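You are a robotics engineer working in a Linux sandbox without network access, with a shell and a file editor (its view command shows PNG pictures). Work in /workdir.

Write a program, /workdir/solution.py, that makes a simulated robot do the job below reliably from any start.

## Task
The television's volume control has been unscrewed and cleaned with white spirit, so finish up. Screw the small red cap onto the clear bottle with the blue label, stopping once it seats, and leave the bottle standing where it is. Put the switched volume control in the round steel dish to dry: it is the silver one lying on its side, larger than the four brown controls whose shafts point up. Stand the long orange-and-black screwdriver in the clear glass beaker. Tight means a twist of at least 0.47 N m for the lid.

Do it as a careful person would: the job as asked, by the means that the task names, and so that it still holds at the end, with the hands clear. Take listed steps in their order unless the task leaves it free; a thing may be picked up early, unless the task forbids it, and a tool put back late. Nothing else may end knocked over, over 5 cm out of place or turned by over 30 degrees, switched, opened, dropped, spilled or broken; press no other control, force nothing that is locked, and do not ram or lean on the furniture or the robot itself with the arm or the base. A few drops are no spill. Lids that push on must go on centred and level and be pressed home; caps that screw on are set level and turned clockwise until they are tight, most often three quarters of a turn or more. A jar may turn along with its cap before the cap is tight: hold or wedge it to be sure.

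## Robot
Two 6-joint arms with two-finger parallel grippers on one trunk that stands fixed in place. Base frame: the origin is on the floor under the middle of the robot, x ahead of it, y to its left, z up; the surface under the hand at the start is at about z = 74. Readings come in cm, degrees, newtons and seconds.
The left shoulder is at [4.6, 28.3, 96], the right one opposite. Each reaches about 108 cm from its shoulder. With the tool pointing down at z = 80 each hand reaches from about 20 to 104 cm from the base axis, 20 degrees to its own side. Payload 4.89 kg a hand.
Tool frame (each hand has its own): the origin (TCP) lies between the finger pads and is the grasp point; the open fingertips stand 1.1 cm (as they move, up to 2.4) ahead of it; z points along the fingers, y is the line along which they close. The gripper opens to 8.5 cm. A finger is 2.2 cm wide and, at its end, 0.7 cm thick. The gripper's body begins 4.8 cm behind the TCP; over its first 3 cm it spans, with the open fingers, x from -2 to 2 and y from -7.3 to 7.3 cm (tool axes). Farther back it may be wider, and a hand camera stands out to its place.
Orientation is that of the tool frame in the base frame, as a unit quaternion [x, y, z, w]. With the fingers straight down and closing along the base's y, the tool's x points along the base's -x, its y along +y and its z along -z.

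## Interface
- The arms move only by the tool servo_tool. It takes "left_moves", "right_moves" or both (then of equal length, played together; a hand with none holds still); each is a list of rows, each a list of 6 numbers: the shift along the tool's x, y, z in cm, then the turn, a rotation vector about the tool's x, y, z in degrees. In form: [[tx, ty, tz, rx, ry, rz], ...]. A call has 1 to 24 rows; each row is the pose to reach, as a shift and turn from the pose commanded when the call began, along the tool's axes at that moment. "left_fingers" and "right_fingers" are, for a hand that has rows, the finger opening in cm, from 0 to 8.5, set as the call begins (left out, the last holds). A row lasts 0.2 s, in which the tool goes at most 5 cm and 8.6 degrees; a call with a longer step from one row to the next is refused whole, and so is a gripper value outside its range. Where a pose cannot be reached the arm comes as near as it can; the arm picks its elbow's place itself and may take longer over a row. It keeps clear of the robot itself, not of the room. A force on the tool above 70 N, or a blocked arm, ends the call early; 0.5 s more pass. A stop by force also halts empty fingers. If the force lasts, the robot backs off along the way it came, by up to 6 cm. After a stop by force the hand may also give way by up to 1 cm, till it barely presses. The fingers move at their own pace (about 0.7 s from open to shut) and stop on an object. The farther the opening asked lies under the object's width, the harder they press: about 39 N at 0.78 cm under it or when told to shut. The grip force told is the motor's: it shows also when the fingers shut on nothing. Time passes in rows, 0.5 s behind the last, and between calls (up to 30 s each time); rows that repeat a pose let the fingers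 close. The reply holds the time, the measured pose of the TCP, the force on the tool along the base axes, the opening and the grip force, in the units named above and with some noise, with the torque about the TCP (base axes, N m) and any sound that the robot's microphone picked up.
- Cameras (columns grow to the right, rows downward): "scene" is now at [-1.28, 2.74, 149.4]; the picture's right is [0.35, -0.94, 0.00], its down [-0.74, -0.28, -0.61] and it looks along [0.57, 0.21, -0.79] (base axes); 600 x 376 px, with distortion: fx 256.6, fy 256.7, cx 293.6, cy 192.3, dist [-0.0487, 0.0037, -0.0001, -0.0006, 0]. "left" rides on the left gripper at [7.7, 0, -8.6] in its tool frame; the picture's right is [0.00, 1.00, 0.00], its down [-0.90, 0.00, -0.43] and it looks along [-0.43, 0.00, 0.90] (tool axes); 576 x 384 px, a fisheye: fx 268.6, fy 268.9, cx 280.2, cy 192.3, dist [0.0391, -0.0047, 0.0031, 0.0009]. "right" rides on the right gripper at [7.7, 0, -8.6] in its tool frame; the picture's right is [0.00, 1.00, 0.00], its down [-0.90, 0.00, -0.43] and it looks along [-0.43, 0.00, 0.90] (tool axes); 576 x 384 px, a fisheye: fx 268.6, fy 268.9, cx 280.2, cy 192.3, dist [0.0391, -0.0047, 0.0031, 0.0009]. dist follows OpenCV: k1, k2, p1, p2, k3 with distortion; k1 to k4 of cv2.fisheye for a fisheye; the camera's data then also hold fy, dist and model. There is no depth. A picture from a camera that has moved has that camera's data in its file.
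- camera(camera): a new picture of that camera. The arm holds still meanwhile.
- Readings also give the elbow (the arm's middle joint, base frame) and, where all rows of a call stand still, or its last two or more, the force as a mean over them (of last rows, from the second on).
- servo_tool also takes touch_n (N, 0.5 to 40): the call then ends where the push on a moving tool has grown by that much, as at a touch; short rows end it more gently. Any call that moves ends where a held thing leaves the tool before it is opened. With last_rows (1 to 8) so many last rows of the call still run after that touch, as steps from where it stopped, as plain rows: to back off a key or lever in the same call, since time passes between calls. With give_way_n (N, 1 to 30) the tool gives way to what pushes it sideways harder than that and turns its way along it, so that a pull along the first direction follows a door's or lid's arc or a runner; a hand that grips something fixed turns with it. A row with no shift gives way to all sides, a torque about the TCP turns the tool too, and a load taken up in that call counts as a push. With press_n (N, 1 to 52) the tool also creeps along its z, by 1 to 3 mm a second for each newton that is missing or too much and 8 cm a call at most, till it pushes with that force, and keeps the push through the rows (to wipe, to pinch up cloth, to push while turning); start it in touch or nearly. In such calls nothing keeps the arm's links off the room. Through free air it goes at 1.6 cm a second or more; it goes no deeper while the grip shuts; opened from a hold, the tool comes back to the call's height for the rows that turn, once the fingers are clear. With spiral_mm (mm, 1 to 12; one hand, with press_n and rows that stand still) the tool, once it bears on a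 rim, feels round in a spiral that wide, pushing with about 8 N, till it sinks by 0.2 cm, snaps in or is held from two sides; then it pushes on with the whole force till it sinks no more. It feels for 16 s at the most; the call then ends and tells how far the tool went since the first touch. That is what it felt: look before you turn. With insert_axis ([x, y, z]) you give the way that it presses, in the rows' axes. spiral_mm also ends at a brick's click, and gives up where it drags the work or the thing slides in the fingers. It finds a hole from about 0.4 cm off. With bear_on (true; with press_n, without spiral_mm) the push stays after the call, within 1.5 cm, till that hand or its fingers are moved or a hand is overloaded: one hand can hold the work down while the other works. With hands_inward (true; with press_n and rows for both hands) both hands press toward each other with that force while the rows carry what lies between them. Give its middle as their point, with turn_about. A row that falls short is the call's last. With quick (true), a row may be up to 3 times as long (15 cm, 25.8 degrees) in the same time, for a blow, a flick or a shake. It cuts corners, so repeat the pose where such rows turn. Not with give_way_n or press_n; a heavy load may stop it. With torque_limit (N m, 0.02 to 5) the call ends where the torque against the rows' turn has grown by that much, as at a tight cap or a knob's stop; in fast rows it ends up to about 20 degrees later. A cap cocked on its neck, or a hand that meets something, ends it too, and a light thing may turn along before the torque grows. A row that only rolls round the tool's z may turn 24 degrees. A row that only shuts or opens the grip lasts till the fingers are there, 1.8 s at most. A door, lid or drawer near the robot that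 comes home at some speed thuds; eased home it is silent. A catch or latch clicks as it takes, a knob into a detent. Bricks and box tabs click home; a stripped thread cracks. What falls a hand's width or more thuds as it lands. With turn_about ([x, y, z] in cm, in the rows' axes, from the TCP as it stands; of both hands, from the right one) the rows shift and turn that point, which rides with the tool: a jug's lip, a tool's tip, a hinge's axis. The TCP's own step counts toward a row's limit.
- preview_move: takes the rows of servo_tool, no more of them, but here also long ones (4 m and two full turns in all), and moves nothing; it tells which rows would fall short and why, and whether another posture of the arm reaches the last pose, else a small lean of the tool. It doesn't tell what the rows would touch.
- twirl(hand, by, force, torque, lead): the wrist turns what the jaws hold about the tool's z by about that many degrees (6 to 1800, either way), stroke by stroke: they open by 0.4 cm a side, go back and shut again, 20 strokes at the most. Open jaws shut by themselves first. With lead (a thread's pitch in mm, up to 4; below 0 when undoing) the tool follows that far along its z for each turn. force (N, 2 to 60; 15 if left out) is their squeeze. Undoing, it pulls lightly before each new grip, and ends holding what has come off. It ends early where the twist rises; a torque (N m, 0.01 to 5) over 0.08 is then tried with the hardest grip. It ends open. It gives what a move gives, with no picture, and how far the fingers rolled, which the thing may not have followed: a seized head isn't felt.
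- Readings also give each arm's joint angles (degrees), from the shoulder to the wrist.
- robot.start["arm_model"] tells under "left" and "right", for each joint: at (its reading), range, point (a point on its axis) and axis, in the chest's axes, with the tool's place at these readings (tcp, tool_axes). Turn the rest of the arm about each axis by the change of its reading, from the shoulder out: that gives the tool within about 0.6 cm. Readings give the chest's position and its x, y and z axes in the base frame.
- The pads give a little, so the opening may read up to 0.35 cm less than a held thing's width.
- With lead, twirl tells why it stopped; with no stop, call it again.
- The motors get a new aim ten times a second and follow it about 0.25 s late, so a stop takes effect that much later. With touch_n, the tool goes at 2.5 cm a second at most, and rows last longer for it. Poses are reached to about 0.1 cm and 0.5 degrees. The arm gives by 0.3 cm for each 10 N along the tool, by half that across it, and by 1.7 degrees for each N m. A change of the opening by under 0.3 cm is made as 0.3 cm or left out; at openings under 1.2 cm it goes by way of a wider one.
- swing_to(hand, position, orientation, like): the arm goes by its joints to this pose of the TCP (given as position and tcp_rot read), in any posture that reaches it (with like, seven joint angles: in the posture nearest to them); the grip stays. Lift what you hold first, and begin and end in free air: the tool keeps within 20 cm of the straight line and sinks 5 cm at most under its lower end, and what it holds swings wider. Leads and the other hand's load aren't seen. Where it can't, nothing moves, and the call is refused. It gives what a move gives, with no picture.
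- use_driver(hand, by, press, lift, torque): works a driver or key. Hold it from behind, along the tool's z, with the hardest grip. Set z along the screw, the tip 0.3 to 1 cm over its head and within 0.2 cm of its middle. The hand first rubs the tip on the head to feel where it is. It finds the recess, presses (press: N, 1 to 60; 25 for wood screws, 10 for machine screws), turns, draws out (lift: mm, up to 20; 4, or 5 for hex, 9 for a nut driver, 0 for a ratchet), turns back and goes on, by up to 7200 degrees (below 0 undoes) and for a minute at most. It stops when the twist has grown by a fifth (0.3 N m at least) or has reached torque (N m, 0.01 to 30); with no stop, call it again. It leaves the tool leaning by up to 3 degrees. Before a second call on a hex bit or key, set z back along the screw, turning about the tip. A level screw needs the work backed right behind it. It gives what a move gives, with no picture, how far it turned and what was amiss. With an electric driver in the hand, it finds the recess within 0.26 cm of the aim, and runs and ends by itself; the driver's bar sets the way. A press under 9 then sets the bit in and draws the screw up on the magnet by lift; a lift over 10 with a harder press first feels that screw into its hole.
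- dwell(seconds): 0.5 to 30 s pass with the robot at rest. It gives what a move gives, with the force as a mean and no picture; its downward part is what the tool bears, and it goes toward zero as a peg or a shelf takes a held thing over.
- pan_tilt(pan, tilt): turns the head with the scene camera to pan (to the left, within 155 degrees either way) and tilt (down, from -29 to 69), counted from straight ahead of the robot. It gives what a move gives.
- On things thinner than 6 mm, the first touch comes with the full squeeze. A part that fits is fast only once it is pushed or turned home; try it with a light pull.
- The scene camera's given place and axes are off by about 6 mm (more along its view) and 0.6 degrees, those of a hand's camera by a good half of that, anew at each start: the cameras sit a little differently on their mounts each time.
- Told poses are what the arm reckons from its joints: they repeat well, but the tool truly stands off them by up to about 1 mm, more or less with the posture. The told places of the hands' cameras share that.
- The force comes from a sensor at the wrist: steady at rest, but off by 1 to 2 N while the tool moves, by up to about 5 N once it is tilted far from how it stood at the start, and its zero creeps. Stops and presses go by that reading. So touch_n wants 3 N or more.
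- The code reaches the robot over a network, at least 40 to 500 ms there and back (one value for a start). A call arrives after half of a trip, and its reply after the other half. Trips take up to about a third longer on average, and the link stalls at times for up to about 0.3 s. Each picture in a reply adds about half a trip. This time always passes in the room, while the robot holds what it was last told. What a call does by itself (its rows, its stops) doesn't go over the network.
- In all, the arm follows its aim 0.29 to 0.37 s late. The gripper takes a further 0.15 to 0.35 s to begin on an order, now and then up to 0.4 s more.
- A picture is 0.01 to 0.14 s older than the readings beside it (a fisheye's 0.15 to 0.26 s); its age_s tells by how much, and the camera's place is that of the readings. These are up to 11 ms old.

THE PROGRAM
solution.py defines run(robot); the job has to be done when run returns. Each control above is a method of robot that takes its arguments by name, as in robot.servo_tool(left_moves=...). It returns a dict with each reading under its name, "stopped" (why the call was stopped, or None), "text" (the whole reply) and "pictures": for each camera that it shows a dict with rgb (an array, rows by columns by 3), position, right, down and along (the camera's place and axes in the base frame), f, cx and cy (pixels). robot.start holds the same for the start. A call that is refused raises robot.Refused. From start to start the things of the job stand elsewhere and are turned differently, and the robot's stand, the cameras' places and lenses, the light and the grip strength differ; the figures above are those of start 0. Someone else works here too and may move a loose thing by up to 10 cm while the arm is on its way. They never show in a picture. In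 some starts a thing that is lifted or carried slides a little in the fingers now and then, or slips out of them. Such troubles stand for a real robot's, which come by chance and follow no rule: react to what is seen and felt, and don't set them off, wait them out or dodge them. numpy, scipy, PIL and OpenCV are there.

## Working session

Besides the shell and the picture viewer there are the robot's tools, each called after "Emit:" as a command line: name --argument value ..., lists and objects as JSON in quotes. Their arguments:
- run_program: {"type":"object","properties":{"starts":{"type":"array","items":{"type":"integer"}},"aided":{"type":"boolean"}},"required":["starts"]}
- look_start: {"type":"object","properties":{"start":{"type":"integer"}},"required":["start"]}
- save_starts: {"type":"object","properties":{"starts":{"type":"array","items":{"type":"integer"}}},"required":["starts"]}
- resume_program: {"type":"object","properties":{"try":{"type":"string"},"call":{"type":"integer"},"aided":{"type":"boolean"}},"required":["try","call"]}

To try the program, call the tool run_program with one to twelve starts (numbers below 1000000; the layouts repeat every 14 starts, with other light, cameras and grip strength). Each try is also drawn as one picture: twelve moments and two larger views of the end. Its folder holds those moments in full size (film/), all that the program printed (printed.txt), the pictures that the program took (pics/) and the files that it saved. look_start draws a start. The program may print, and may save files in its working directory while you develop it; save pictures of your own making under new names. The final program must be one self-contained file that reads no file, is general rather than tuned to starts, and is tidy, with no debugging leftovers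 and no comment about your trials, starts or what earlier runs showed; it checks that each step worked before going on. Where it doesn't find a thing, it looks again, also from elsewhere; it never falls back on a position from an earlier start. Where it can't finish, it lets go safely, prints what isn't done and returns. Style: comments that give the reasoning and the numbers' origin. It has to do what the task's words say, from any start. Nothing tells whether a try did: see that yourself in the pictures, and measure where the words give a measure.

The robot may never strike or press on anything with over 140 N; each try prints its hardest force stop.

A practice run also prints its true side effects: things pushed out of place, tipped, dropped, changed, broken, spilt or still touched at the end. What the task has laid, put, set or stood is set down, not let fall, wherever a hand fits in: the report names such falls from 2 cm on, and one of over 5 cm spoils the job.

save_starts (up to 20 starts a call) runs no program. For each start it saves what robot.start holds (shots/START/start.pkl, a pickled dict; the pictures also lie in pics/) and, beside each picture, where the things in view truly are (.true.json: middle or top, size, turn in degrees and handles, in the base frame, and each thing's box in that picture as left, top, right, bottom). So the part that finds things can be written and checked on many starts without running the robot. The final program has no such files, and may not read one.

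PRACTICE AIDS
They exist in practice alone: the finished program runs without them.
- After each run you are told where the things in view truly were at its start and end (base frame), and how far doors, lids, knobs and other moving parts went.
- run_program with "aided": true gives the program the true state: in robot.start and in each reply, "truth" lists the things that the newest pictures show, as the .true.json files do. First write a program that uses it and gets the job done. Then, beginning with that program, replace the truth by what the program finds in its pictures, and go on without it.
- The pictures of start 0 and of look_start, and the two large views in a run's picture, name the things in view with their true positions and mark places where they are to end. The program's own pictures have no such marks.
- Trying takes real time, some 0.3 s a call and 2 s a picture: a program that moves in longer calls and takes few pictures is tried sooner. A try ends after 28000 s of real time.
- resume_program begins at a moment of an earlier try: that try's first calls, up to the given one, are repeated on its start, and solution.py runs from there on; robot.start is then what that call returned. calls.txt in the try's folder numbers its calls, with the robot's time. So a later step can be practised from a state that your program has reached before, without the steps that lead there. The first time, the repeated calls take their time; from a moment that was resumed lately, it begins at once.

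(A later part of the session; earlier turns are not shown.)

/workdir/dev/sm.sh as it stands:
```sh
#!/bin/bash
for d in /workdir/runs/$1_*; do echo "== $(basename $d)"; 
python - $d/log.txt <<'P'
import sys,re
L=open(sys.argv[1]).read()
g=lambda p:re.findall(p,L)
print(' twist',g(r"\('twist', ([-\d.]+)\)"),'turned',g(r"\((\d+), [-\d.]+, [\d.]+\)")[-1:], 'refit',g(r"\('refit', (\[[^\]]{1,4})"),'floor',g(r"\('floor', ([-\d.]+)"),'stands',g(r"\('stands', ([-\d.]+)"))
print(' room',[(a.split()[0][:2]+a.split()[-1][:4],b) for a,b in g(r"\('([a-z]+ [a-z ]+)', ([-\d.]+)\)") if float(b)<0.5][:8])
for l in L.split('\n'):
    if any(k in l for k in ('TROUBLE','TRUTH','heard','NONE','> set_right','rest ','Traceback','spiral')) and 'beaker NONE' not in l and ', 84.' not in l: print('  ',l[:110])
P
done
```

Emit:
run_program --starts '[56,57,58,59,60,61,62,63,64,65,66,67]' --aided true

```text
start 56: the program ran to its end; ended at 499 s after 269 calls; force stops 0; side effects: screwdriver on the floor; picture: runs/026_start56/film.png
truly, at the start (base frame, cm): white spirit bottle middle [87.2, -12.2, 86.1], turned 24.0 degrees; switched volume control middle [79.4, 8.9, 75.2], turned -129.0 degrees; steel parts dish middle [62.7, 25.1, 76.1], turned -175.0 degrees; cross screwdriver middle [57.9, -10.6, 75.5], turned 96.0 degrees; lab beaker middle [73.8, -13.6, 78.7], turned 88.0 degrees
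truly, at the end (base frame, cm): white spirit bottle middle [87.2, -12.3, 86.1], turned 25.0 degrees; switched volume control middle [62.9, 25.0, 76.6], turned -179.0 degrees; steel parts dish middle [62.7, 25.1, 76.1], turned -175.0 degrees; cross screwdriver middle [24.5, -10.0, 0.8], turned -98.0 degrees; lab beaker middle [73.8, -13.6, 78.7], turned 88.0 degrees; volume shaft middle [60.0, 24.3, 76.6], turned to 0.0 degrees (shut 0.0, open 300.0)
truly, parts that move: soldering station switch turns from 0 (shut) to 24 (open) degrees: -0 at the start, -0 to -0 on the way, -0 at the end; volume shaft turns from 0 (shut) to 300 (open) degrees: 0 at the start, 0 to 0 on the way, 0 at the end; meter range dial turns from 0 (shut) to 180 (open) degrees: 0 at the start, 0 to 0 on the way, 0 at the end; temperature dial turns from 0 (shut) to 270 (open) degrees: 0 at the start, 0 to 0 on the way, 0 at the end; black tuning shaft turns from 0 (shut) to 270 (open) degrees: -0 at the start, -0 to -0 on the way, -0 at the end; nylon tuning sleeve turns from 0 (shut) to 300 (open) degrees: -0 at the start, -0 to -0 on the way, -0 at the end; 1M control shaft turns from 0 (shut) to 280 (open) degrees: 0 at the start, 0 to 0 on the way, 0 at the end; 50K control shaft turns from 0 (shut) to 280 (open) degrees: 0 at the start, 0 to 0 on the way, 0 at the end
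Trouble: the screwdriver slipped out of the fingers.
Trouble: the screwdriver has not been seen.
Trouble: the screwdriver has not been seen.
Trouble: the screwdriver has not been seen.
Trouble: the screwdriver has not been seen.
Not done: stand the screwdriver in the beaker, since the screwdriver has not been seen.
 498.9 end cpu 76 pics 52

start 57: the program ran to its end; ended at 396 s after 195 calls; force stops 0; side effects: none; picture: runs/026_start57/film.png
truly, at the start (base frame, cm): white spirit bottle middle [87.5, -5.9, 86.1], turned -145.0 degrees; switched volume control middle [97.3, 4.5, 75.2], turned -58.0 degrees; steel parts dish middle [55.8, 28.7, 76.1], turned -167.0 degrees; cross screwdriver middle [62.4, -7.6, 75.5], turned -73.0 degrees; lab beaker middle [69.0, -36.8, 78.7], turned 94.0 degrees
truly, at the end (base frame, cm): white spirit bottle middle [87.7, -5.9, 86.1], turned -149.0 degrees; switched volume control middle [55.9, 28.6, 76.6], turned -30.0 degrees; steel parts dish middle [55.8, 28.7, 76.1], turned -167.0 degrees; cross screwdriver middle [70.5, -36.4, 83.7], turned 170.0 degrees; lab beaker middle [69.0, -36.8, 78.7], turned 94.0 degrees; volume shaft middle [58.7, 27.7, 76.6], turned to 0.0 degrees (shut 0.0, open 300.0)
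truly, parts that move: soldering station switch turns from 0 (shut) to 24 (open) degrees: -0 at the start, -0 to -0 on the way, -0 at the end; meter range dial turns from 0 (shut) to 180 (open) degrees: 0 at the start, 0 to 0 on the way, 0 at the end; temperature dial turns from 0 (shut) to 270 (open) degrees: 0 at the start, 0 to 0 on the way, 0 at the end; nylon tuning sleeve turns from 0 (shut) to 300 (open) degrees: -0 at the start, -0 to -0 on the way, -0 at the end; volume shaft turns from 0 (shut) to 300 (open) degrees: 0 at the start, 0 to 0 on the way, 0 at the end; 1M control shaft turns from 0 (shut) to 280 (open) degrees: 0 at the start, 0 to 0 on the way, 0 at the end; 50K control shaft turns from 0 (shut) to 280 (open) degrees: 0 at the start, 0 to 0 on the way, 0 at the end; 250K control shaft turns from 0 (shut) to 280 (open) degrees: 0 at the start, 0 to 0 on the way, 0 at the end
 395.5 end cpu 51 pics 25

start 58: the program ran to its end; ended at 342 s after 182 calls; force stops 0; side effects: none; picture: runs/026_start58/film.png
truly, at the start (base frame, cm): white spirit bottle middle [88.9, -3.3, 86.1], turned -51.0 degrees; switched volume control middle [103.2, 8.8, 75.2], turned 82.0 degrees; steel parts dish middle [56.1, 38.5, 76.1], turned -86.0 degrees; cross screwdriver middle [57.0, 7.2, 75.5], turned 153.0 degrees; lab beaker middle [73.1, 1.7, 78.7], turned -162.0 degrees
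truly, at the end (base frame, cm): white spirit bottle middle [89.0, -3.3, 86.1], turned -51.0 degrees; switched volume control middle [56.1, 38.4, 76.6], turned 81.0 degrees; steel parts dish middle [56.1, 38.5, 76.1], turned -86.0 degrees; cross screwdriver middle [79.3, 6.8, 83.6], turned -157.0 degrees; lab beaker middle [78.0, 6.2, 78.7], turned -158.0 degrees
truly, parts that move: soldering station switch turns from 0 (shut) to 24 (open) degrees: -0 at the start, -0 to -0 on the way, -0 at the end; meter range dial turns from 0 (shut) to 180 (open) degrees: 0 at the start, 0 to 0 on the way, 0 at the end; temperature dial turns from 0 (shut) to 270 (open) degrees: 0 at the start, 0 to 0 on the way, 0 at the end; nylon tuning sleeve turns from 0 (shut) to 300 (open) degrees: -0 at the start, -0 to -0 on the way, -0 at the end; channel shaft turns from 0 (shut) to 330 (open) degrees: 0 at the start, 0 to 0 on the way, 0 at the end; 500R control shaft turns from 0 (shut) to 280 (open) degrees: 0 at the start, 0 to 0 on the way, 0 at the end; 1M control shaft turns from 0 (shut) to 280 (open) degrees: 0 at the start, 0 to 0 on the way, 0 at the end; volume shaft turns from 0 (shut) to 300 (open) degrees: 0 at the start, 0 to 0.4 on the way, 0.4 at the end
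 341.7 end cpu 37 pics 22

start 59: the program ran to its end; ended at 521 s after 226 calls; force stops 0; side effects: none; picture: runs/026_start59/film.png
truly, at the start (base frame, cm): white spirit bottle middle [80.7, -6.5, 86.1], turned 136.0 degrees; switched volume control middle [95.4, -5.0, 75.2], turned 0.0 degrees; steel parts dish middle [59.5, 16.6, 76.1], turned -127.0 degrees; cross screwdriver middle [53.9, -15.7, 75.5], turned 42.0 degrees; lab beaker middle [66.2, -38.8, 78.7], turned 158.0 degrees
truly, at the end (base frame, cm): white spirit bottle middle [80.7, -6.6, 86.1], turned 136.0 degrees; switched volume control middle [95.4, -5.0, 75.2], turned 0.0 degrees; steel parts dish middle [59.5, 16.6, 76.1], turned -127.0 degrees; cross screwdriver middle [53.9, -15.7, 75.5], turned 42.0 degrees; lab beaker middle [66.2, -38.8, 78.7], turned 158.0 degrees; geared tuner middle [84.4, 28.9, 76.8], turned -69.0 degrees; mains transformer middle [95.3, 31.7, 76.5], turned -76.0 degrees; drum tuner middle [98.4, 19.4, 76.5], turned -54.0 degrees; nylon tuning sleeve middle [82.9, 35.5, 77.4], turned to -0.0 degrees (shut 0.0, open 300.0); small loudspeaker middle [88.7, 19.7, 75.6], turned -97.0 degrees; black tuning shaft middle [81.7, 38.6, 77.9], turned to -0.0 degrees (shut 0.0, open 270.0); channel shaft middle [100.2, 13.3, 77.7], turned to 0.0 degrees (shut 0.0, open 330.0); large snap bushing middle [84.9, 16.9, 74.5], turned -90.0 degrees; 250K control shaft middle [96.3, 11.6, 76.4], turned to 0.0 degrees (shut 0.0, open 280.0); rotary potentiometer middle [93.1, 15.2, 74.9], turned 28.0 degrees; large snap bushing middle [83.1, 18.6, 74.2], turned -90.0 degrees
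truly, parts that move: soldering station switch turns from 0 (shut) to 24 (open) degrees: -0 at the start, -0 to -0 on the way, -0 at the end; temperature dial turns from 0 (shut) to 270 (open) degrees: 0 at the start, 0 to 0 on the way, 0 at the end; meter range dial turns from 0 (shut) to 180 (open) degrees: 0 at the start, 0 to 0 on the way, 0 at the end; volume shaft turns from 0 (shut) to 300 (open) degrees: 0 at the start, 0 to 0 on the way, 0 at the end; nylon tuning sleeve turns from 0 (shut) to 300 (open) degrees: -0 at the start, -0 to -0 on the way, -0 at the end; black tuning shaft turns from 0 (shut) to 270 (open) degrees: -0 at the start, -0 to -0 on the way, -0 at the end; 1M control shaft turns from 0 (shut) to 280 (open) degrees: 0 at the start, 0 to 0 on the way, 0 at the end; 50K control shaft turns from 0 (shut) to 280 (open) degrees: 0 at the start, 0 to 0 on the way, 0 at the end
Trouble: the cap slipped out of the fingers.
Trouble: there is no room to grip the control.
Trouble: the left arm has no clear way.
Trouble: the left arm has no clear way.
Trouble: the left arm has no clear way.
Trouble: the left arm has no clear way.
Not done: put the volume control in the dish, since the left arm has no clear way.
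Trouble: the left arm has no clear way.
Trouble: the left arm has no clear way.
Trouble: the left arm has no clear way.
Trouble: the left arm has no clear way.
Trouble: the left arm has no clear way.
Not done: stand the screwdriver in the beaker, since the left arm has no clear way.
Trouble: the left arm has no clear way.
Trouble: the left arm has no clear way.
Trouble: the left arm has no clear way.
Trouble: the left arm has no clear way.
Trouble: the left arm has no clear way.
Not done: take the hands away, since the left arm has no clear way.
 519.6 end cpu 71 pics 33

start 60: the program ran to its end; ended at 318 s after 175 calls; force stops 0; side effects: none; picture: runs/026_start60/film.png
truly, at the start (base frame, cm): white spirit bottle middle [88.5, -15.8, 86.1], turned 179.0 degrees; switched volume control middle [98.4, 0.5, 75.2], turned -108.0 degrees; steel parts dish middle [59.6, 27.1, 76.1], turned 91.0 degrees; cross screwdriver middle [68.3, -18.2, 75.5], turned 177.0 degrees; lab beaker middle [63.9, -32.1, 78.7], turned -126.0 degrees; lid middle [70.0, 0.0, 75.1], turned -90.0 degrees
truly, at the end (base frame, cm): white spirit bottle middle [88.5, -15.9, 86.1], turned 180.0 degrees; switched volume control middle [59.8, 27.0, 76.6], turned -108.0 degrees; steel parts dish middle [59.6, 27.1, 76.1], turned 91.0 degrees; cross screwdriver middle [65.8, -32.3, 83.9], turned 178.0 degrees; lab beaker middle [63.9, -32.1, 78.7], turned -127.0 degrees
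truly, parts that move: soldering station switch turns from 0 (shut) to 24 (open) degrees: -0 at the start, -0 to -0 on the way, -0 at the end; meter range dial turns from 0 (shut) to 180 (open) degrees: 0 at the start, 0 to 0 on the way, 0 at the end; temperature dial turns from 0 (shut) to 270 (open) degrees: 0 at the start, 0 to 0 on the way, 0 at the end; black tuning shaft turns from 0 (shut) to 270 (open) degrees: -0 at the start, -0 to -0 on the way, -0 at the end; nylon tuning sleeve turns from 0 (shut) to 300 (open) degrees: -0 at the start, -0 to -0 on the way, -0 at the end; 50K control shaft turns from 0 (shut) to 280 (open) degrees: 0 at the start, 0 to 0 on the way, 0 at the end; channel shaft turns from 0 (shut) to 330 (open) degrees: 0 at the start, 0 to 0 on the way, 0 at the end; 250K control shaft turns from 0 (shut) to 280 (open) degrees: 0 at the start, 0 to 0 on the way, 0 at the end
 317.7 end cpu 35 pics 22

start 61: the program ran to its end; ended at 582 s after 258 calls; force stops 0; side effects: none; picture: runs/026_start61/film.png
truly, at the start (base frame, cm): white spirit bottle middle [95.2, -1.9, 86.1], turned 151.0 degrees; switched volume control middle [84.8, -0.8, 75.2], turned 95.0 degrees; steel parts dish middle [58.6, 28.0, 76.1], turned -179.0 degrees; cross screwdriver middle [57.0, -14.8, 75.5], turned 47.0 degrees; lab beaker middle [72.0, -34.4, 78.7], turned 26.0 degrees; circuit board middle [82.5, -33.5, 74.8], turned -86.0 degrees; solder reel middle [80.3, -45.7, 75.5], turned -90.0 degrees; turret board middle [83.0, -22.5, 74.9], turned -96.0 degrees
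truly, at the end (base frame, cm): white spirit bottle middle [95.2, -2.0, 86.1], turned 150.0 degrees; switched volume control middle [58.5, 28.1, 76.6], turned 94.0 degrees; steel parts dish middle [58.6, 28.0, 76.1], turned -179.0 degrees; cross screwdriver middle [73.7, -34.3, 83.7], turned 174.0 degrees; lab beaker middle [72.0, -34.4, 78.7], turned 26.0 degrees
truly, parts that move: soldering station switch turns from 0 (shut) to 24 (open) degrees: -0 at the start, -0 to -0 on the way, -0 at the end; meter range dial turns from 0 (shut) to 180 (open) degrees: 0 at the start, 0 to 0 on the way, 0 at the end; temperature dial turns from 0 (shut) to 270 (open) degrees: 0 at the start, 0 to 0 on the way, 0 at the end; volume shaft turns from 0 (shut) to 300 (open) degrees: 0 at the start, 0 to 0 on the way, 0 at the end; black tuning shaft turns from 0 (shut) to 270 (open) degrees: -0 at the start, -0 to -0 on the way, -0 at the end; nylon tuning sleeve turns from 0 (shut) to 300 (open) degrees: -0 at the start, -0 to -0 on the way, -0 at the end; 50K control shaft turns from 0 (shut) to 280 (open) degrees: 0 at the start, 0 to 0 on the way, 0 at the end; 250K control shaft turns from 0 (shut) to 280 (open) degrees: 0 at the start, 0 to 0 on the way, 0 at the end
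Trouble: the control slipped out of the fingers.
 581.4 end cpu 67 pics 34

start 62: the program ran to its end; ended at 416 s after 206 calls; force stops 0; side effects: none; picture: runs/026_start62/film.png
truly, at the start (base frame, cm): white spirit bottle middle [80.7, -7.1, 86.1], turned -72.0 degrees; switched volume control middle [92.2, 1.1, 75.2], turned 3.0 degrees; steel parts dish middle [57.4, 30.4, 76.1], turned 74.0 degrees; cross screwdriver middle [57.8, -29.4, 75.5], turned 120.0 degrees; lab beaker middle [53.6, -5.6, 78.7], turned 129.0 degrees; lid middle [70.0, 5.0, 75.1], turned -90.0 degrees
truly, at the end (base frame, cm): white spirit bottle middle [80.7, -7.2, 86.1], turned -71.0 degrees; switched volume control middle [57.6, 30.4, 76.6], turned 2.0 degrees; steel parts dish middle [57.4, 30.4, 76.1], turned 74.0 degrees; cross screwdriver middle [54.7, -4.5, 83.7], turned -156.0 degrees; lab beaker middle [53.6, -5.7, 78.7], turned 129.0 degrees; volume shaft middle [60.5, 31.1, 76.6], turned to 0.0 degrees (shut 0.0, open 300.0)
truly, parts that move: soldering station switch turns from 0 (shut) to 24 (open) degrees: -0 at the start, -0 to -0 on the way, -0 at the end; meter range dial turns from 0 (shut) to 180 (open) degrees: 0 at the start, 0 to 0 on the way, 0 at the end; temperature dial turns from 0 (shut) to 270 (open) degrees: 0 at the start, 0 to 0 on the way, 0 at the end; black tuning shaft turns from 0 (shut) to 270 (open) degrees: -0 at the start, -0 to -0 on the way, -0 at the end; nylon tuning sleeve turns from 0 (shut) to 300 (open) degrees: -0 at the start, -0 to -0 on the way, -0 at the end; volume shaft turns from 0 (shut) to 300 (open) degrees: 0 at the start, 0 to 0 on the way, 0 at the end; 1M control shaft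 turns from 0 (shut) to 280 (open) degrees: 0 at the start, 0 to 0 on the way, 0 at the end; 50K control shaft turns from 0 (shut) to 280 (open) degrees: 0 at the start, 0 to 0 on the way, 0 at the end
 416.3 end cpu 39 pics 28

start 63: the program ran to its end; ended at 369 s after 180 calls; force stops 0; side effects: none; picture: runs/026_start63/film.png
truly, at the start (base frame, cm): white spirit bottle middle [84.9, -9.0, 86.1], turned -12.0 degrees; switched volume control middle [79.8, 5.6, 75.2], turned 35.0 degrees; steel parts dish middle [67.4, 31.4, 76.1], turned 103.0 degrees; cross screwdriver middle [54.7, -22.6, 75.5], turned -71.0 degrees; lab beaker middle [69.8, -11.8, 78.7], turned -162.0 degrees; lid middle [70.0, 0.0, 75.1], turned -90.0 degrees
truly, at the end (base frame, cm): white spirit bottle middle [84.9, -9.1, 86.1], turned -11.0 degrees; switched volume control middle [67.5, 31.3, 76.6], turned 36.0 degrees; steel parts dish middle [67.4, 31.4, 76.1], turned 103.0 degrees; cross screwdriver middle [71.1, -11.2, 83.6], turned -166.0 degrees; lab beaker middle [69.8, -11.8, 78.7], turned -162.0 degrees
truly, parts that move: soldering station switch turns from 0 (shut) to 24 (open) degrees: -0 at the start, -0 to -0 on the way, -0 at the end; meter range dial turns from 0 (shut) to 180 (open) degrees: 0 at the start, 0 to 0 on the way, 0 at the end; temperature dial turns from 0 (shut) to 270 (open) degrees: 0 at the start, 0 to 0 on the way, 0 at the end; volume shaft turns from 0 (shut) to 300 (open) degrees: 0 at the start, 0 to 0 on the way, 0 at the end; black tuning shaft turns from 0 (shut) to 270 (open) degrees: -0 at the start, -0 to -0 on the way, -0 at the end; nylon tuning sleeve turns from 0 (shut) to 300 (open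) degrees: -0 at the start, -0 to -0 on the way, -0 at the end; 1M control shaft turns from 0 (shut) to 280 (open) degrees: 0 at the start, 0 to 0 on the way, 0 at the end; 50K control shaft turns from 0 (shut) to 280 (open) degrees: 0 at the start, 0 to 0 on the way, 0 at the end
 368.8 end cpu 36 pics 22

start 64: the program ran to its end; ended at 337 s after 174 calls; force stops 0; side effects: none; picture: runs/026_start64/film.png
truly, at the start (base frame, cm): white spirit bottle middle [81.2, -9.7, 86.1], turned -161.0 degrees; switched volume control middle [93.8, 3.1, 75.2], turned 155.0 degrees; steel parts dish middle [59.6, 23.6, 76.1], turned 107.0 degrees; cross screwdriver middle [63.5, -33.6, 75.5], turned 67.0 degrees; lab beaker middle [47.4, -32.9, 78.7], turned 19.0 degrees; lid middle [65.0, 5.0, 75.1], turned -90.0 degrees
truly, at the end (base frame, cm): white spirit bottle middle [81.2, -9.8, 86.1], turned -161.0 degrees; switched volume control middle [59.7, 23.6, 76.6], turned 156.0 degrees; steel parts dish middle [59.6, 23.6, 76.1], turned 108.0 degrees; cross screwdriver middle [49.1, -32.9, 83.7], turned 174.0 degrees; lab beaker middle [47.4, -32.9, 78.7], turned 19.0 degrees; volume shaft middle [56.8, 24.3, 76.6], turned to 0.0 degrees (shut 0.0, open 300.0); lid middle [81.2, -9.8, 97.6], turned 30.0 degrees
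truly, parts that move: soldering station switch turns from 0 (shut) to 24 (open) degrees: -0 at the start, -0 to -0 on the way, -0 at the end; meter range dial turns from 0 (shut) to 180 (open) degrees: 0 at the start, 0 to 0 on the way, 0 at the end; temperature dial turns from 0 (shut) to 270 (open) degrees: 0 at the start, 0 to 0 on the way, 0 at the end; nylon tuning sleeve turns from 0 (shut) to 300 (open) degrees: -0 at the start, -0 to -0 on the way, -0 at the end; black tuning shaft turns from 0 (shut) to 270 (open) degrees: -0 at the start, -0 to -0 on the way, -0 at the end; volume shaft turns from 0 (shut) to 300 (open) degrees: 0 at the start, 0 to 0 on the way, 0 at the end; 1M control shaft turns from 0 (shut) to 280 (open) degrees: 0 at the start, 0 to 0 on the way, 0 at the end; 500R control shaft turns from 0 (shut) to 280 (open) degrees: 0 at the start, 0 to 0 on the way, 0 at the end
 337.2 end cpu 37 pics 22

start 65: the program ran to its end; ended at 326 s after 175 calls; force stops 0; side effects: none; picture: runs/026_start65/film.png
truly, at the start (base frame, cm): white spirit bottle middle [91.9, -1.7, 86.1], turned 126.0 degrees; switched volume control middle [80.4, 17.9, 75.2], turned -2.0 degrees; steel parts dish middle [55.8, 27.5, 76.1], turned -4.0 degrees; cross screwdriver middle [53.8, -2.3, 75.5], turned 121.0 degrees; lab beaker middle [58.4, -21.8, 78.7], turned -127.0 degrees; lid middle [70.0, 5.0, 75.1], turned -90.0 degrees
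truly, at the end (base frame, cm): white spirit bottle middle [92.0, -1.7, 86.1], turned 126.0 degrees; switched volume control middle [56.0, 27.4, 76.6], turned -2.0 degrees; steel parts dish middle [55.8, 27.5, 76.1], turned -4.0 degrees; cross screwdriver middle [60.6, -21.4, 83.9], turned -173.0 degrees; lab beaker middle [58.4, -21.8, 78.7], turned -127.0 degrees; volume shaft middle [59.0, 27.9, 76.6], turned to 0.0 degrees (shut 0.0, open 300.0)
truly, parts that move: soldering station switch turns from 0 (shut) to 24 (open) degrees: -0 at the start, -0 to -0 on the way, -0 at the end; meter range dial turns from 0 (shut) to 180 (open) degrees: 0 at the start, 0 to 0 on the way, 0 at the end; temperature dial turns from 0 (shut) to 270 (open) degrees: 0 at the start, 0 to 0 on the way, 0 at the end; volume shaft turns from 0 (shut) to 300 (open) degrees: 0 at the start, 0 to 0 on the way, 0 at the end; black tuning shaft turns from 0 (shut) to 270 (open) degrees: -0 at the start, -0 to -0 on the way, -0 at the end; nylon tuning sleeve turns from 0 (shut) to 300 (open) degrees: -0 at the start, -0 to -0 on the way, -0 at the end; 50K control shaft turns from 0 (shut) to 280 (open) degrees: 0 at the start, 0 to 0 on the way, 0 at the end; channel shaft turns from 0 (shut) to 330 (open) degrees: 0 at the start, 0 to 0 on the way, 0 at the end
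 325.8 end cpu 36 pics 22

start 66: the program ran to its end; ended at 402 s after 202 calls; force stops 0; side effects: none; picture: runs/026_start66/film.png
truly, at the start (base frame, cm): white spirit bottle middle [79.8, -2.7, 86.1], turned 171.0 degrees; switched volume control middle [94.9, 3.7, 75.2], turned 78.0 degrees; steel parts dish middle [70.2, 33.6, 76.1], turned 179.0 degrees; cross screwdriver middle [61.1, -11.6, 75.5], turned 100.0 degrees; lab beaker middle [70.8, -44.0, 78.7], turned 37.0 degrees; lid middle [75.0, 5.0, 75.1], turned -90.0 degrees
truly, at the end (base frame, cm): white spirit bottle middle [79.8, -2.8, 86.1], turned 172.0 degrees; switched volume control middle [70.2, 33.7, 76.6], turned 69.0 degrees; steel parts dish middle [70.2, 33.6, 76.1], turned 179.0 degrees; cross screwdriver middle [72.5, -44.1, 83.7], turned 165.0 degrees; lab beaker middle [70.8, -44.0, 78.7], turned 37.0 degrees
truly, parts that move: meter range dial turns from 0 (shut) to 180 (open) degrees: 0 at the start, 0 to 0 on the way, 0 at the end; temperature dial turns from 0 (shut) to 270 (open) degrees: 0 at the start, 0 to 0 on the way, 0 at the end; black tuning shaft turns from 0 (shut) to 270 (open) degrees: -0 at the start, -0 to -0 on the way, -0 at the end; nylon tuning sleeve turns from 0 (shut) to 300 (open) degrees: -0 at the start, -0 to -0 on the way, -0 at the end; 1M control shaft turns from 0 (shut) to 280 (open) degrees: 0 at the start, 0 to 0 on the way, 0 at the end; volume shaft turns from 0 (shut) to 300 (open) degrees: 0 at the start, 0 to 0 on the way, 0 at the end
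 402.1 end cpu 46 pics 26

start 67: the program ran to its end; ended at 370 s after 181 calls; force stops 0; side effects: none; picture: runs/026_start67/film.png
truly, at the start (base frame, cm): white spirit bottle middle [89.4, -9.1, 86.1], turned 90.0 degrees; switched volume control middle [86.3, 5.1, 75.2], turned -16.0 degrees; steel parts dish middle [70.3, 20.1, 76.1], turned 17.0 degrees; cross screwdriver middle [68.4, -34.1, 75.5], turned -177.0 degrees; lab beaker middle [66.4, -7.5, 78.7], turned -144.0 degrees
truly, at the end (base frame, cm): white spirit bottle middle [89.3, -9.3, 86.1], turned 90.0 degrees; switched volume control middle [70.5, 20.0, 76.6], turned -15.0 degrees; steel parts dish middle [70.3, 20.1, 76.1], turned 17.0 degrees; cross screwdriver middle [68.3, -6.9, 83.9], turned -161.0 degrees; lab beaker middle [66.4, -7.5, 78.7], turned -144.0 degrees
truly, parts that move: volume shaft turns from 0 (shut) to 300 (open) degrees: 0 at the start, 0 to 0 on the way, 0 at the end; meter range dial turns from 0 (shut) to 180 (open) degrees: 0 at the start, 0 to 0 on the way, 0 at the end; temperature dial turns from 0 (shut) to 270 (open) degrees: 0 at the start, 0 to 0 on the way, 0 at the end; black tuning shaft turns from 0 (shut) to 270 (open) degrees: -0 at the start, -0 to -0 on the way, -0 at the end; nylon tuning sleeve turns from 0 (shut) to 300 (open) degrees: -0 at the start, -0 to -0 on the way, -0 at the end; 50K control shaft turns from 0 (shut) to 280 (open) degrees: 0 at the start, 0 to 0 on the way, 0 at the end; 250K control shaft turns from 0 (shut) to 280 (open) degrees: 0 at the start, 0 to 0 on the way, 0 at the end
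 370.3 end cpu 34 pics 22
```

```bash
cd /workdir; sed -i "s/if any(k in l for k in ('TROUBLE','TRUTH','heard','NONE','> set_right','rest ','Traceback','spiral')): print('  ',l\[:150\])/if any(k in l for k in ('TROUBLE','TRUTH','heard','NONE','> set_right','rest ','Traceback','spiral')) and 'beaker NONE' not in l and ', 84.' not in l: print('  ',l[:110])/" dev/sm.sh; dev/sm.sh 026
```

```text
== 026_start56
 twist ['0.0', '0.03', '0.01', '0.57'] turned ['263'] refit ['[1.0', '[1.0'] floor [] stands []
 room []
    251.8 TRUTH moved control [79.4, 8.9, 75.2] [85.1, 8.0, 75.2]
    309.7    right [ 61.18 -16.51  90.3  -71.17 -29.88] F [-0.9  0.   0.1] gap 0.0 27.1 stopped in row 5 (right h
    309.7 TROUBLE the screwdriver slipped out of the fingers
    345.2   find screwdriver NONE
    358.9 TROUBLE the screwdriver has not been seen
    391.9   find screwdriver NONE
    403.7 TROUBLE the screwdriver has not been seen
    438.2   find screwdriver NONE
    451.2 TROUBLE the screwdriver has not been seen
    484.5   find screwdriver NONE
    498.9 TROUBLE the screwdriver has not been seen
== 026_start57
 twist ['-0.03', '-0.06', '0.04', '0.63'] turned ['267'] refit ['[1.0', '[1.0', '[0.59'] floor ['0.02'] stands ['0.81']
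 room [('grcont', '-1.45'), ('redish', '0.46'), ('redish', '0.46')]
    277.8 TRUTH moved control [97.3, 4.5, 75.2] [102.3, -3.8, 75.2]
    282.7   rest 0 [102.2  -3.8  75.2 331.6   0. ] err [-0.05 -0.02  0.  ] 2 tilt 0
== 026_start58
 twist ['0.01', '0.05', '0.03', '0.6'] turned ['265'] refit ['[1.0', '[1.0', '[0.68'] floor ['0.07'] stands ['0.66']
 room [('grcont', '-1.86')]
     74.9 TRUTH moved beaker [73.1, 1.7, 78.7] [78.0, 6.2, 78.7]
== 026_start59
 twist ['0.01', '-0.02', '0.02', '0.59'] turned ['265'] refit ['[1.0', '[1.0'] floor [] stands []
 room [('grcap', '-0.5'), ('grcont', '-4.19')]
    106.9    right [64.63 -0.23 96.63 24.96 24.84] F [-0.6  1.1 -0.4] gap 0.0 31.0 stopped in row 5 (right hand):
    106.9 TROUBLE the cap slipped out of the fingers
    192.8 > set_right
    252.3 TRUTH moved cap [53.7, -4.2, 75.1] [57.9, -3.0, 75.1]
    467.5 TROUBLE there is no room to grip the control
    519.6 TROUBLE the left arm has no clear way
    519.6 TROUBLE the left arm has no clear way
    519.6 TROUBLE the left arm has no clear way
    519.6 TROUBLE the left arm has no clear way
    519.6 TROUBLE the left arm has no clear way
    519.6 TROUBLE the left arm has no clear way
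    519.6 TROUBLE the left arm has no clear way
    519.6 TROUBLE the left arm has no clear way
    519.6 TROUBLE the left arm has no clear way
    519.6 TROUBLE the left arm has no clear way
    519.6 TROUBLE the left arm has no clear way
    519.6 TROUBLE the left arm has no clear way
    519.6 TROUBLE the left arm has no clear way
    519.6 TROUBLE the left arm has no clear way
== 026_start60
 twist ['0.0', '0.03', '0.02', '0.57'] turned ['264'] refit ['[1.0', '[1.0', '[0.52'] floor ['0.01'] stands ['0.84']
 room [('grcont', '-1.85')]
== 026_start61
 twist ['0.04', '0.01', '0.02', '0.51', '0.52', '0.57'] turned ['271'] refit ['[1.0', '[1.0', '[0.62'] floor ['0.09'] stands ['0.71']
 room []
    366.5    left [ 70.76  15.36  87.93 -83.94  40.02] F [1.7 0.2 0.9] gap 0.0 33.1 stopped in row 10 (left hand)
    366.5 TROUBLE the control slipped out of the fingers
    458.2   rest 0 [74.3 10.9 75.2 95.   0. ] err [-0.03  0.06  0.  ] 0 tilt 0
== 026_start62
 twist ['-0.0', '-0.02', '0.01', '0.55'] turned ['265'] refit ['[1.0', '[1.0', '[0.54', '[0.49', '[0.5,'] floor ['0.12', '0.1', '0.1'] stands ['0.8']
 room []
== 026_start63
 twist ['0.02', '0.02', '0.02', '0.56'] turned ['266'] refit ['[1.0', '[1.0', '[0.46'] floor ['0.06'] stands ['0.76']
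 room []
== 026_start64
 twist ['0.04', '-0.03', '0.03', '0.59'] turned ['266'] refit ['[1.0', '[1.0', '[0.48'] floor ['0.13'] stands ['0.91']
 room []
== 026_start65
 twist ['0.0', '-0.01', '0.01', '0.61'] turned ['260'] refit ['[0.98', '[0.98', '[0.52'] floor ['-0.12'] stands ['0.87']
 room []
== 026_start66
 twist ['0.04', '-0.04', '0.02', '0.55'] turned ['264'] refit ['[1.0', '[1.0', '[0.53'] floor ['0.04'] stands ['0.88']
 room []
    249.9   find control NONE
    295.1 TRUTH moved control [94.9, 3.7, 75.2] [95.5, -2.4, 75.2]
    295.1   rest 0 [95.4 -2.3 75.2 84.7  0. ] err [-0.09  0.1   0.  ] 1 tilt 0
== 026_start67
 twist ['-0.04', '0.02', '0.01', '0.61'] turned ['268'] refit ['[1.0', '[1.0', '[0.43'] floor ['-0.08'] stands ['0.89']
 room [('grscre', '-2.14')]
```

```bash
cd /workdir; ls dev; wc -l dev/p_*.py; ls runs | tail -20
```

```text
base.py
build.sh
d_log.py
e1.py
e2.py
e3.py
explore.py
explore2.py
ld.py
mont.py
old_find.py
p_arm.py
p_find.py
p_head.py
p_job.py
p_plan.py
p_view.py
rep.py
sm.sh
t1.py
t10.py
t11.py
t12.py
t13.py
t14.py
t15.py
t16.py
t17.py
t18.py
t19.py
t2.py
t20.py
t21.py
t22.py
t23.py
t24.py
t25.py
t26.py
t27.py
t28.py
t29.py
t3.py
t30.py
t31.py
t32.py
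t33.py
t4.py
t40.py
t41.py
t42.py
t43.py
t44.py
t45.py
t5.py
t6.py
t7.py
t8.py
t9.py
x_all.py
x_cap.py
x_cap2.py
x_drop.py
x_g.py
x_r.py
x_res.py
x_t.py
x_turn.py
  240 dev/p_arm.py
  297 dev/p_find.py
  116 dev/p_head.py
  629 dev/p_job.py
  154 dev/p_plan.py
  208 dev/p_view.py
 1644 total
022_start51
022_start52
022_start53
022_start54
022_start55
023_start46
024_start48
025_start48
026_start56
026_start57
026_start58
026_start59
026_start60
026_start61
026_start62
026_start63
026_start64
026_start65
026_start66
026_start67
```

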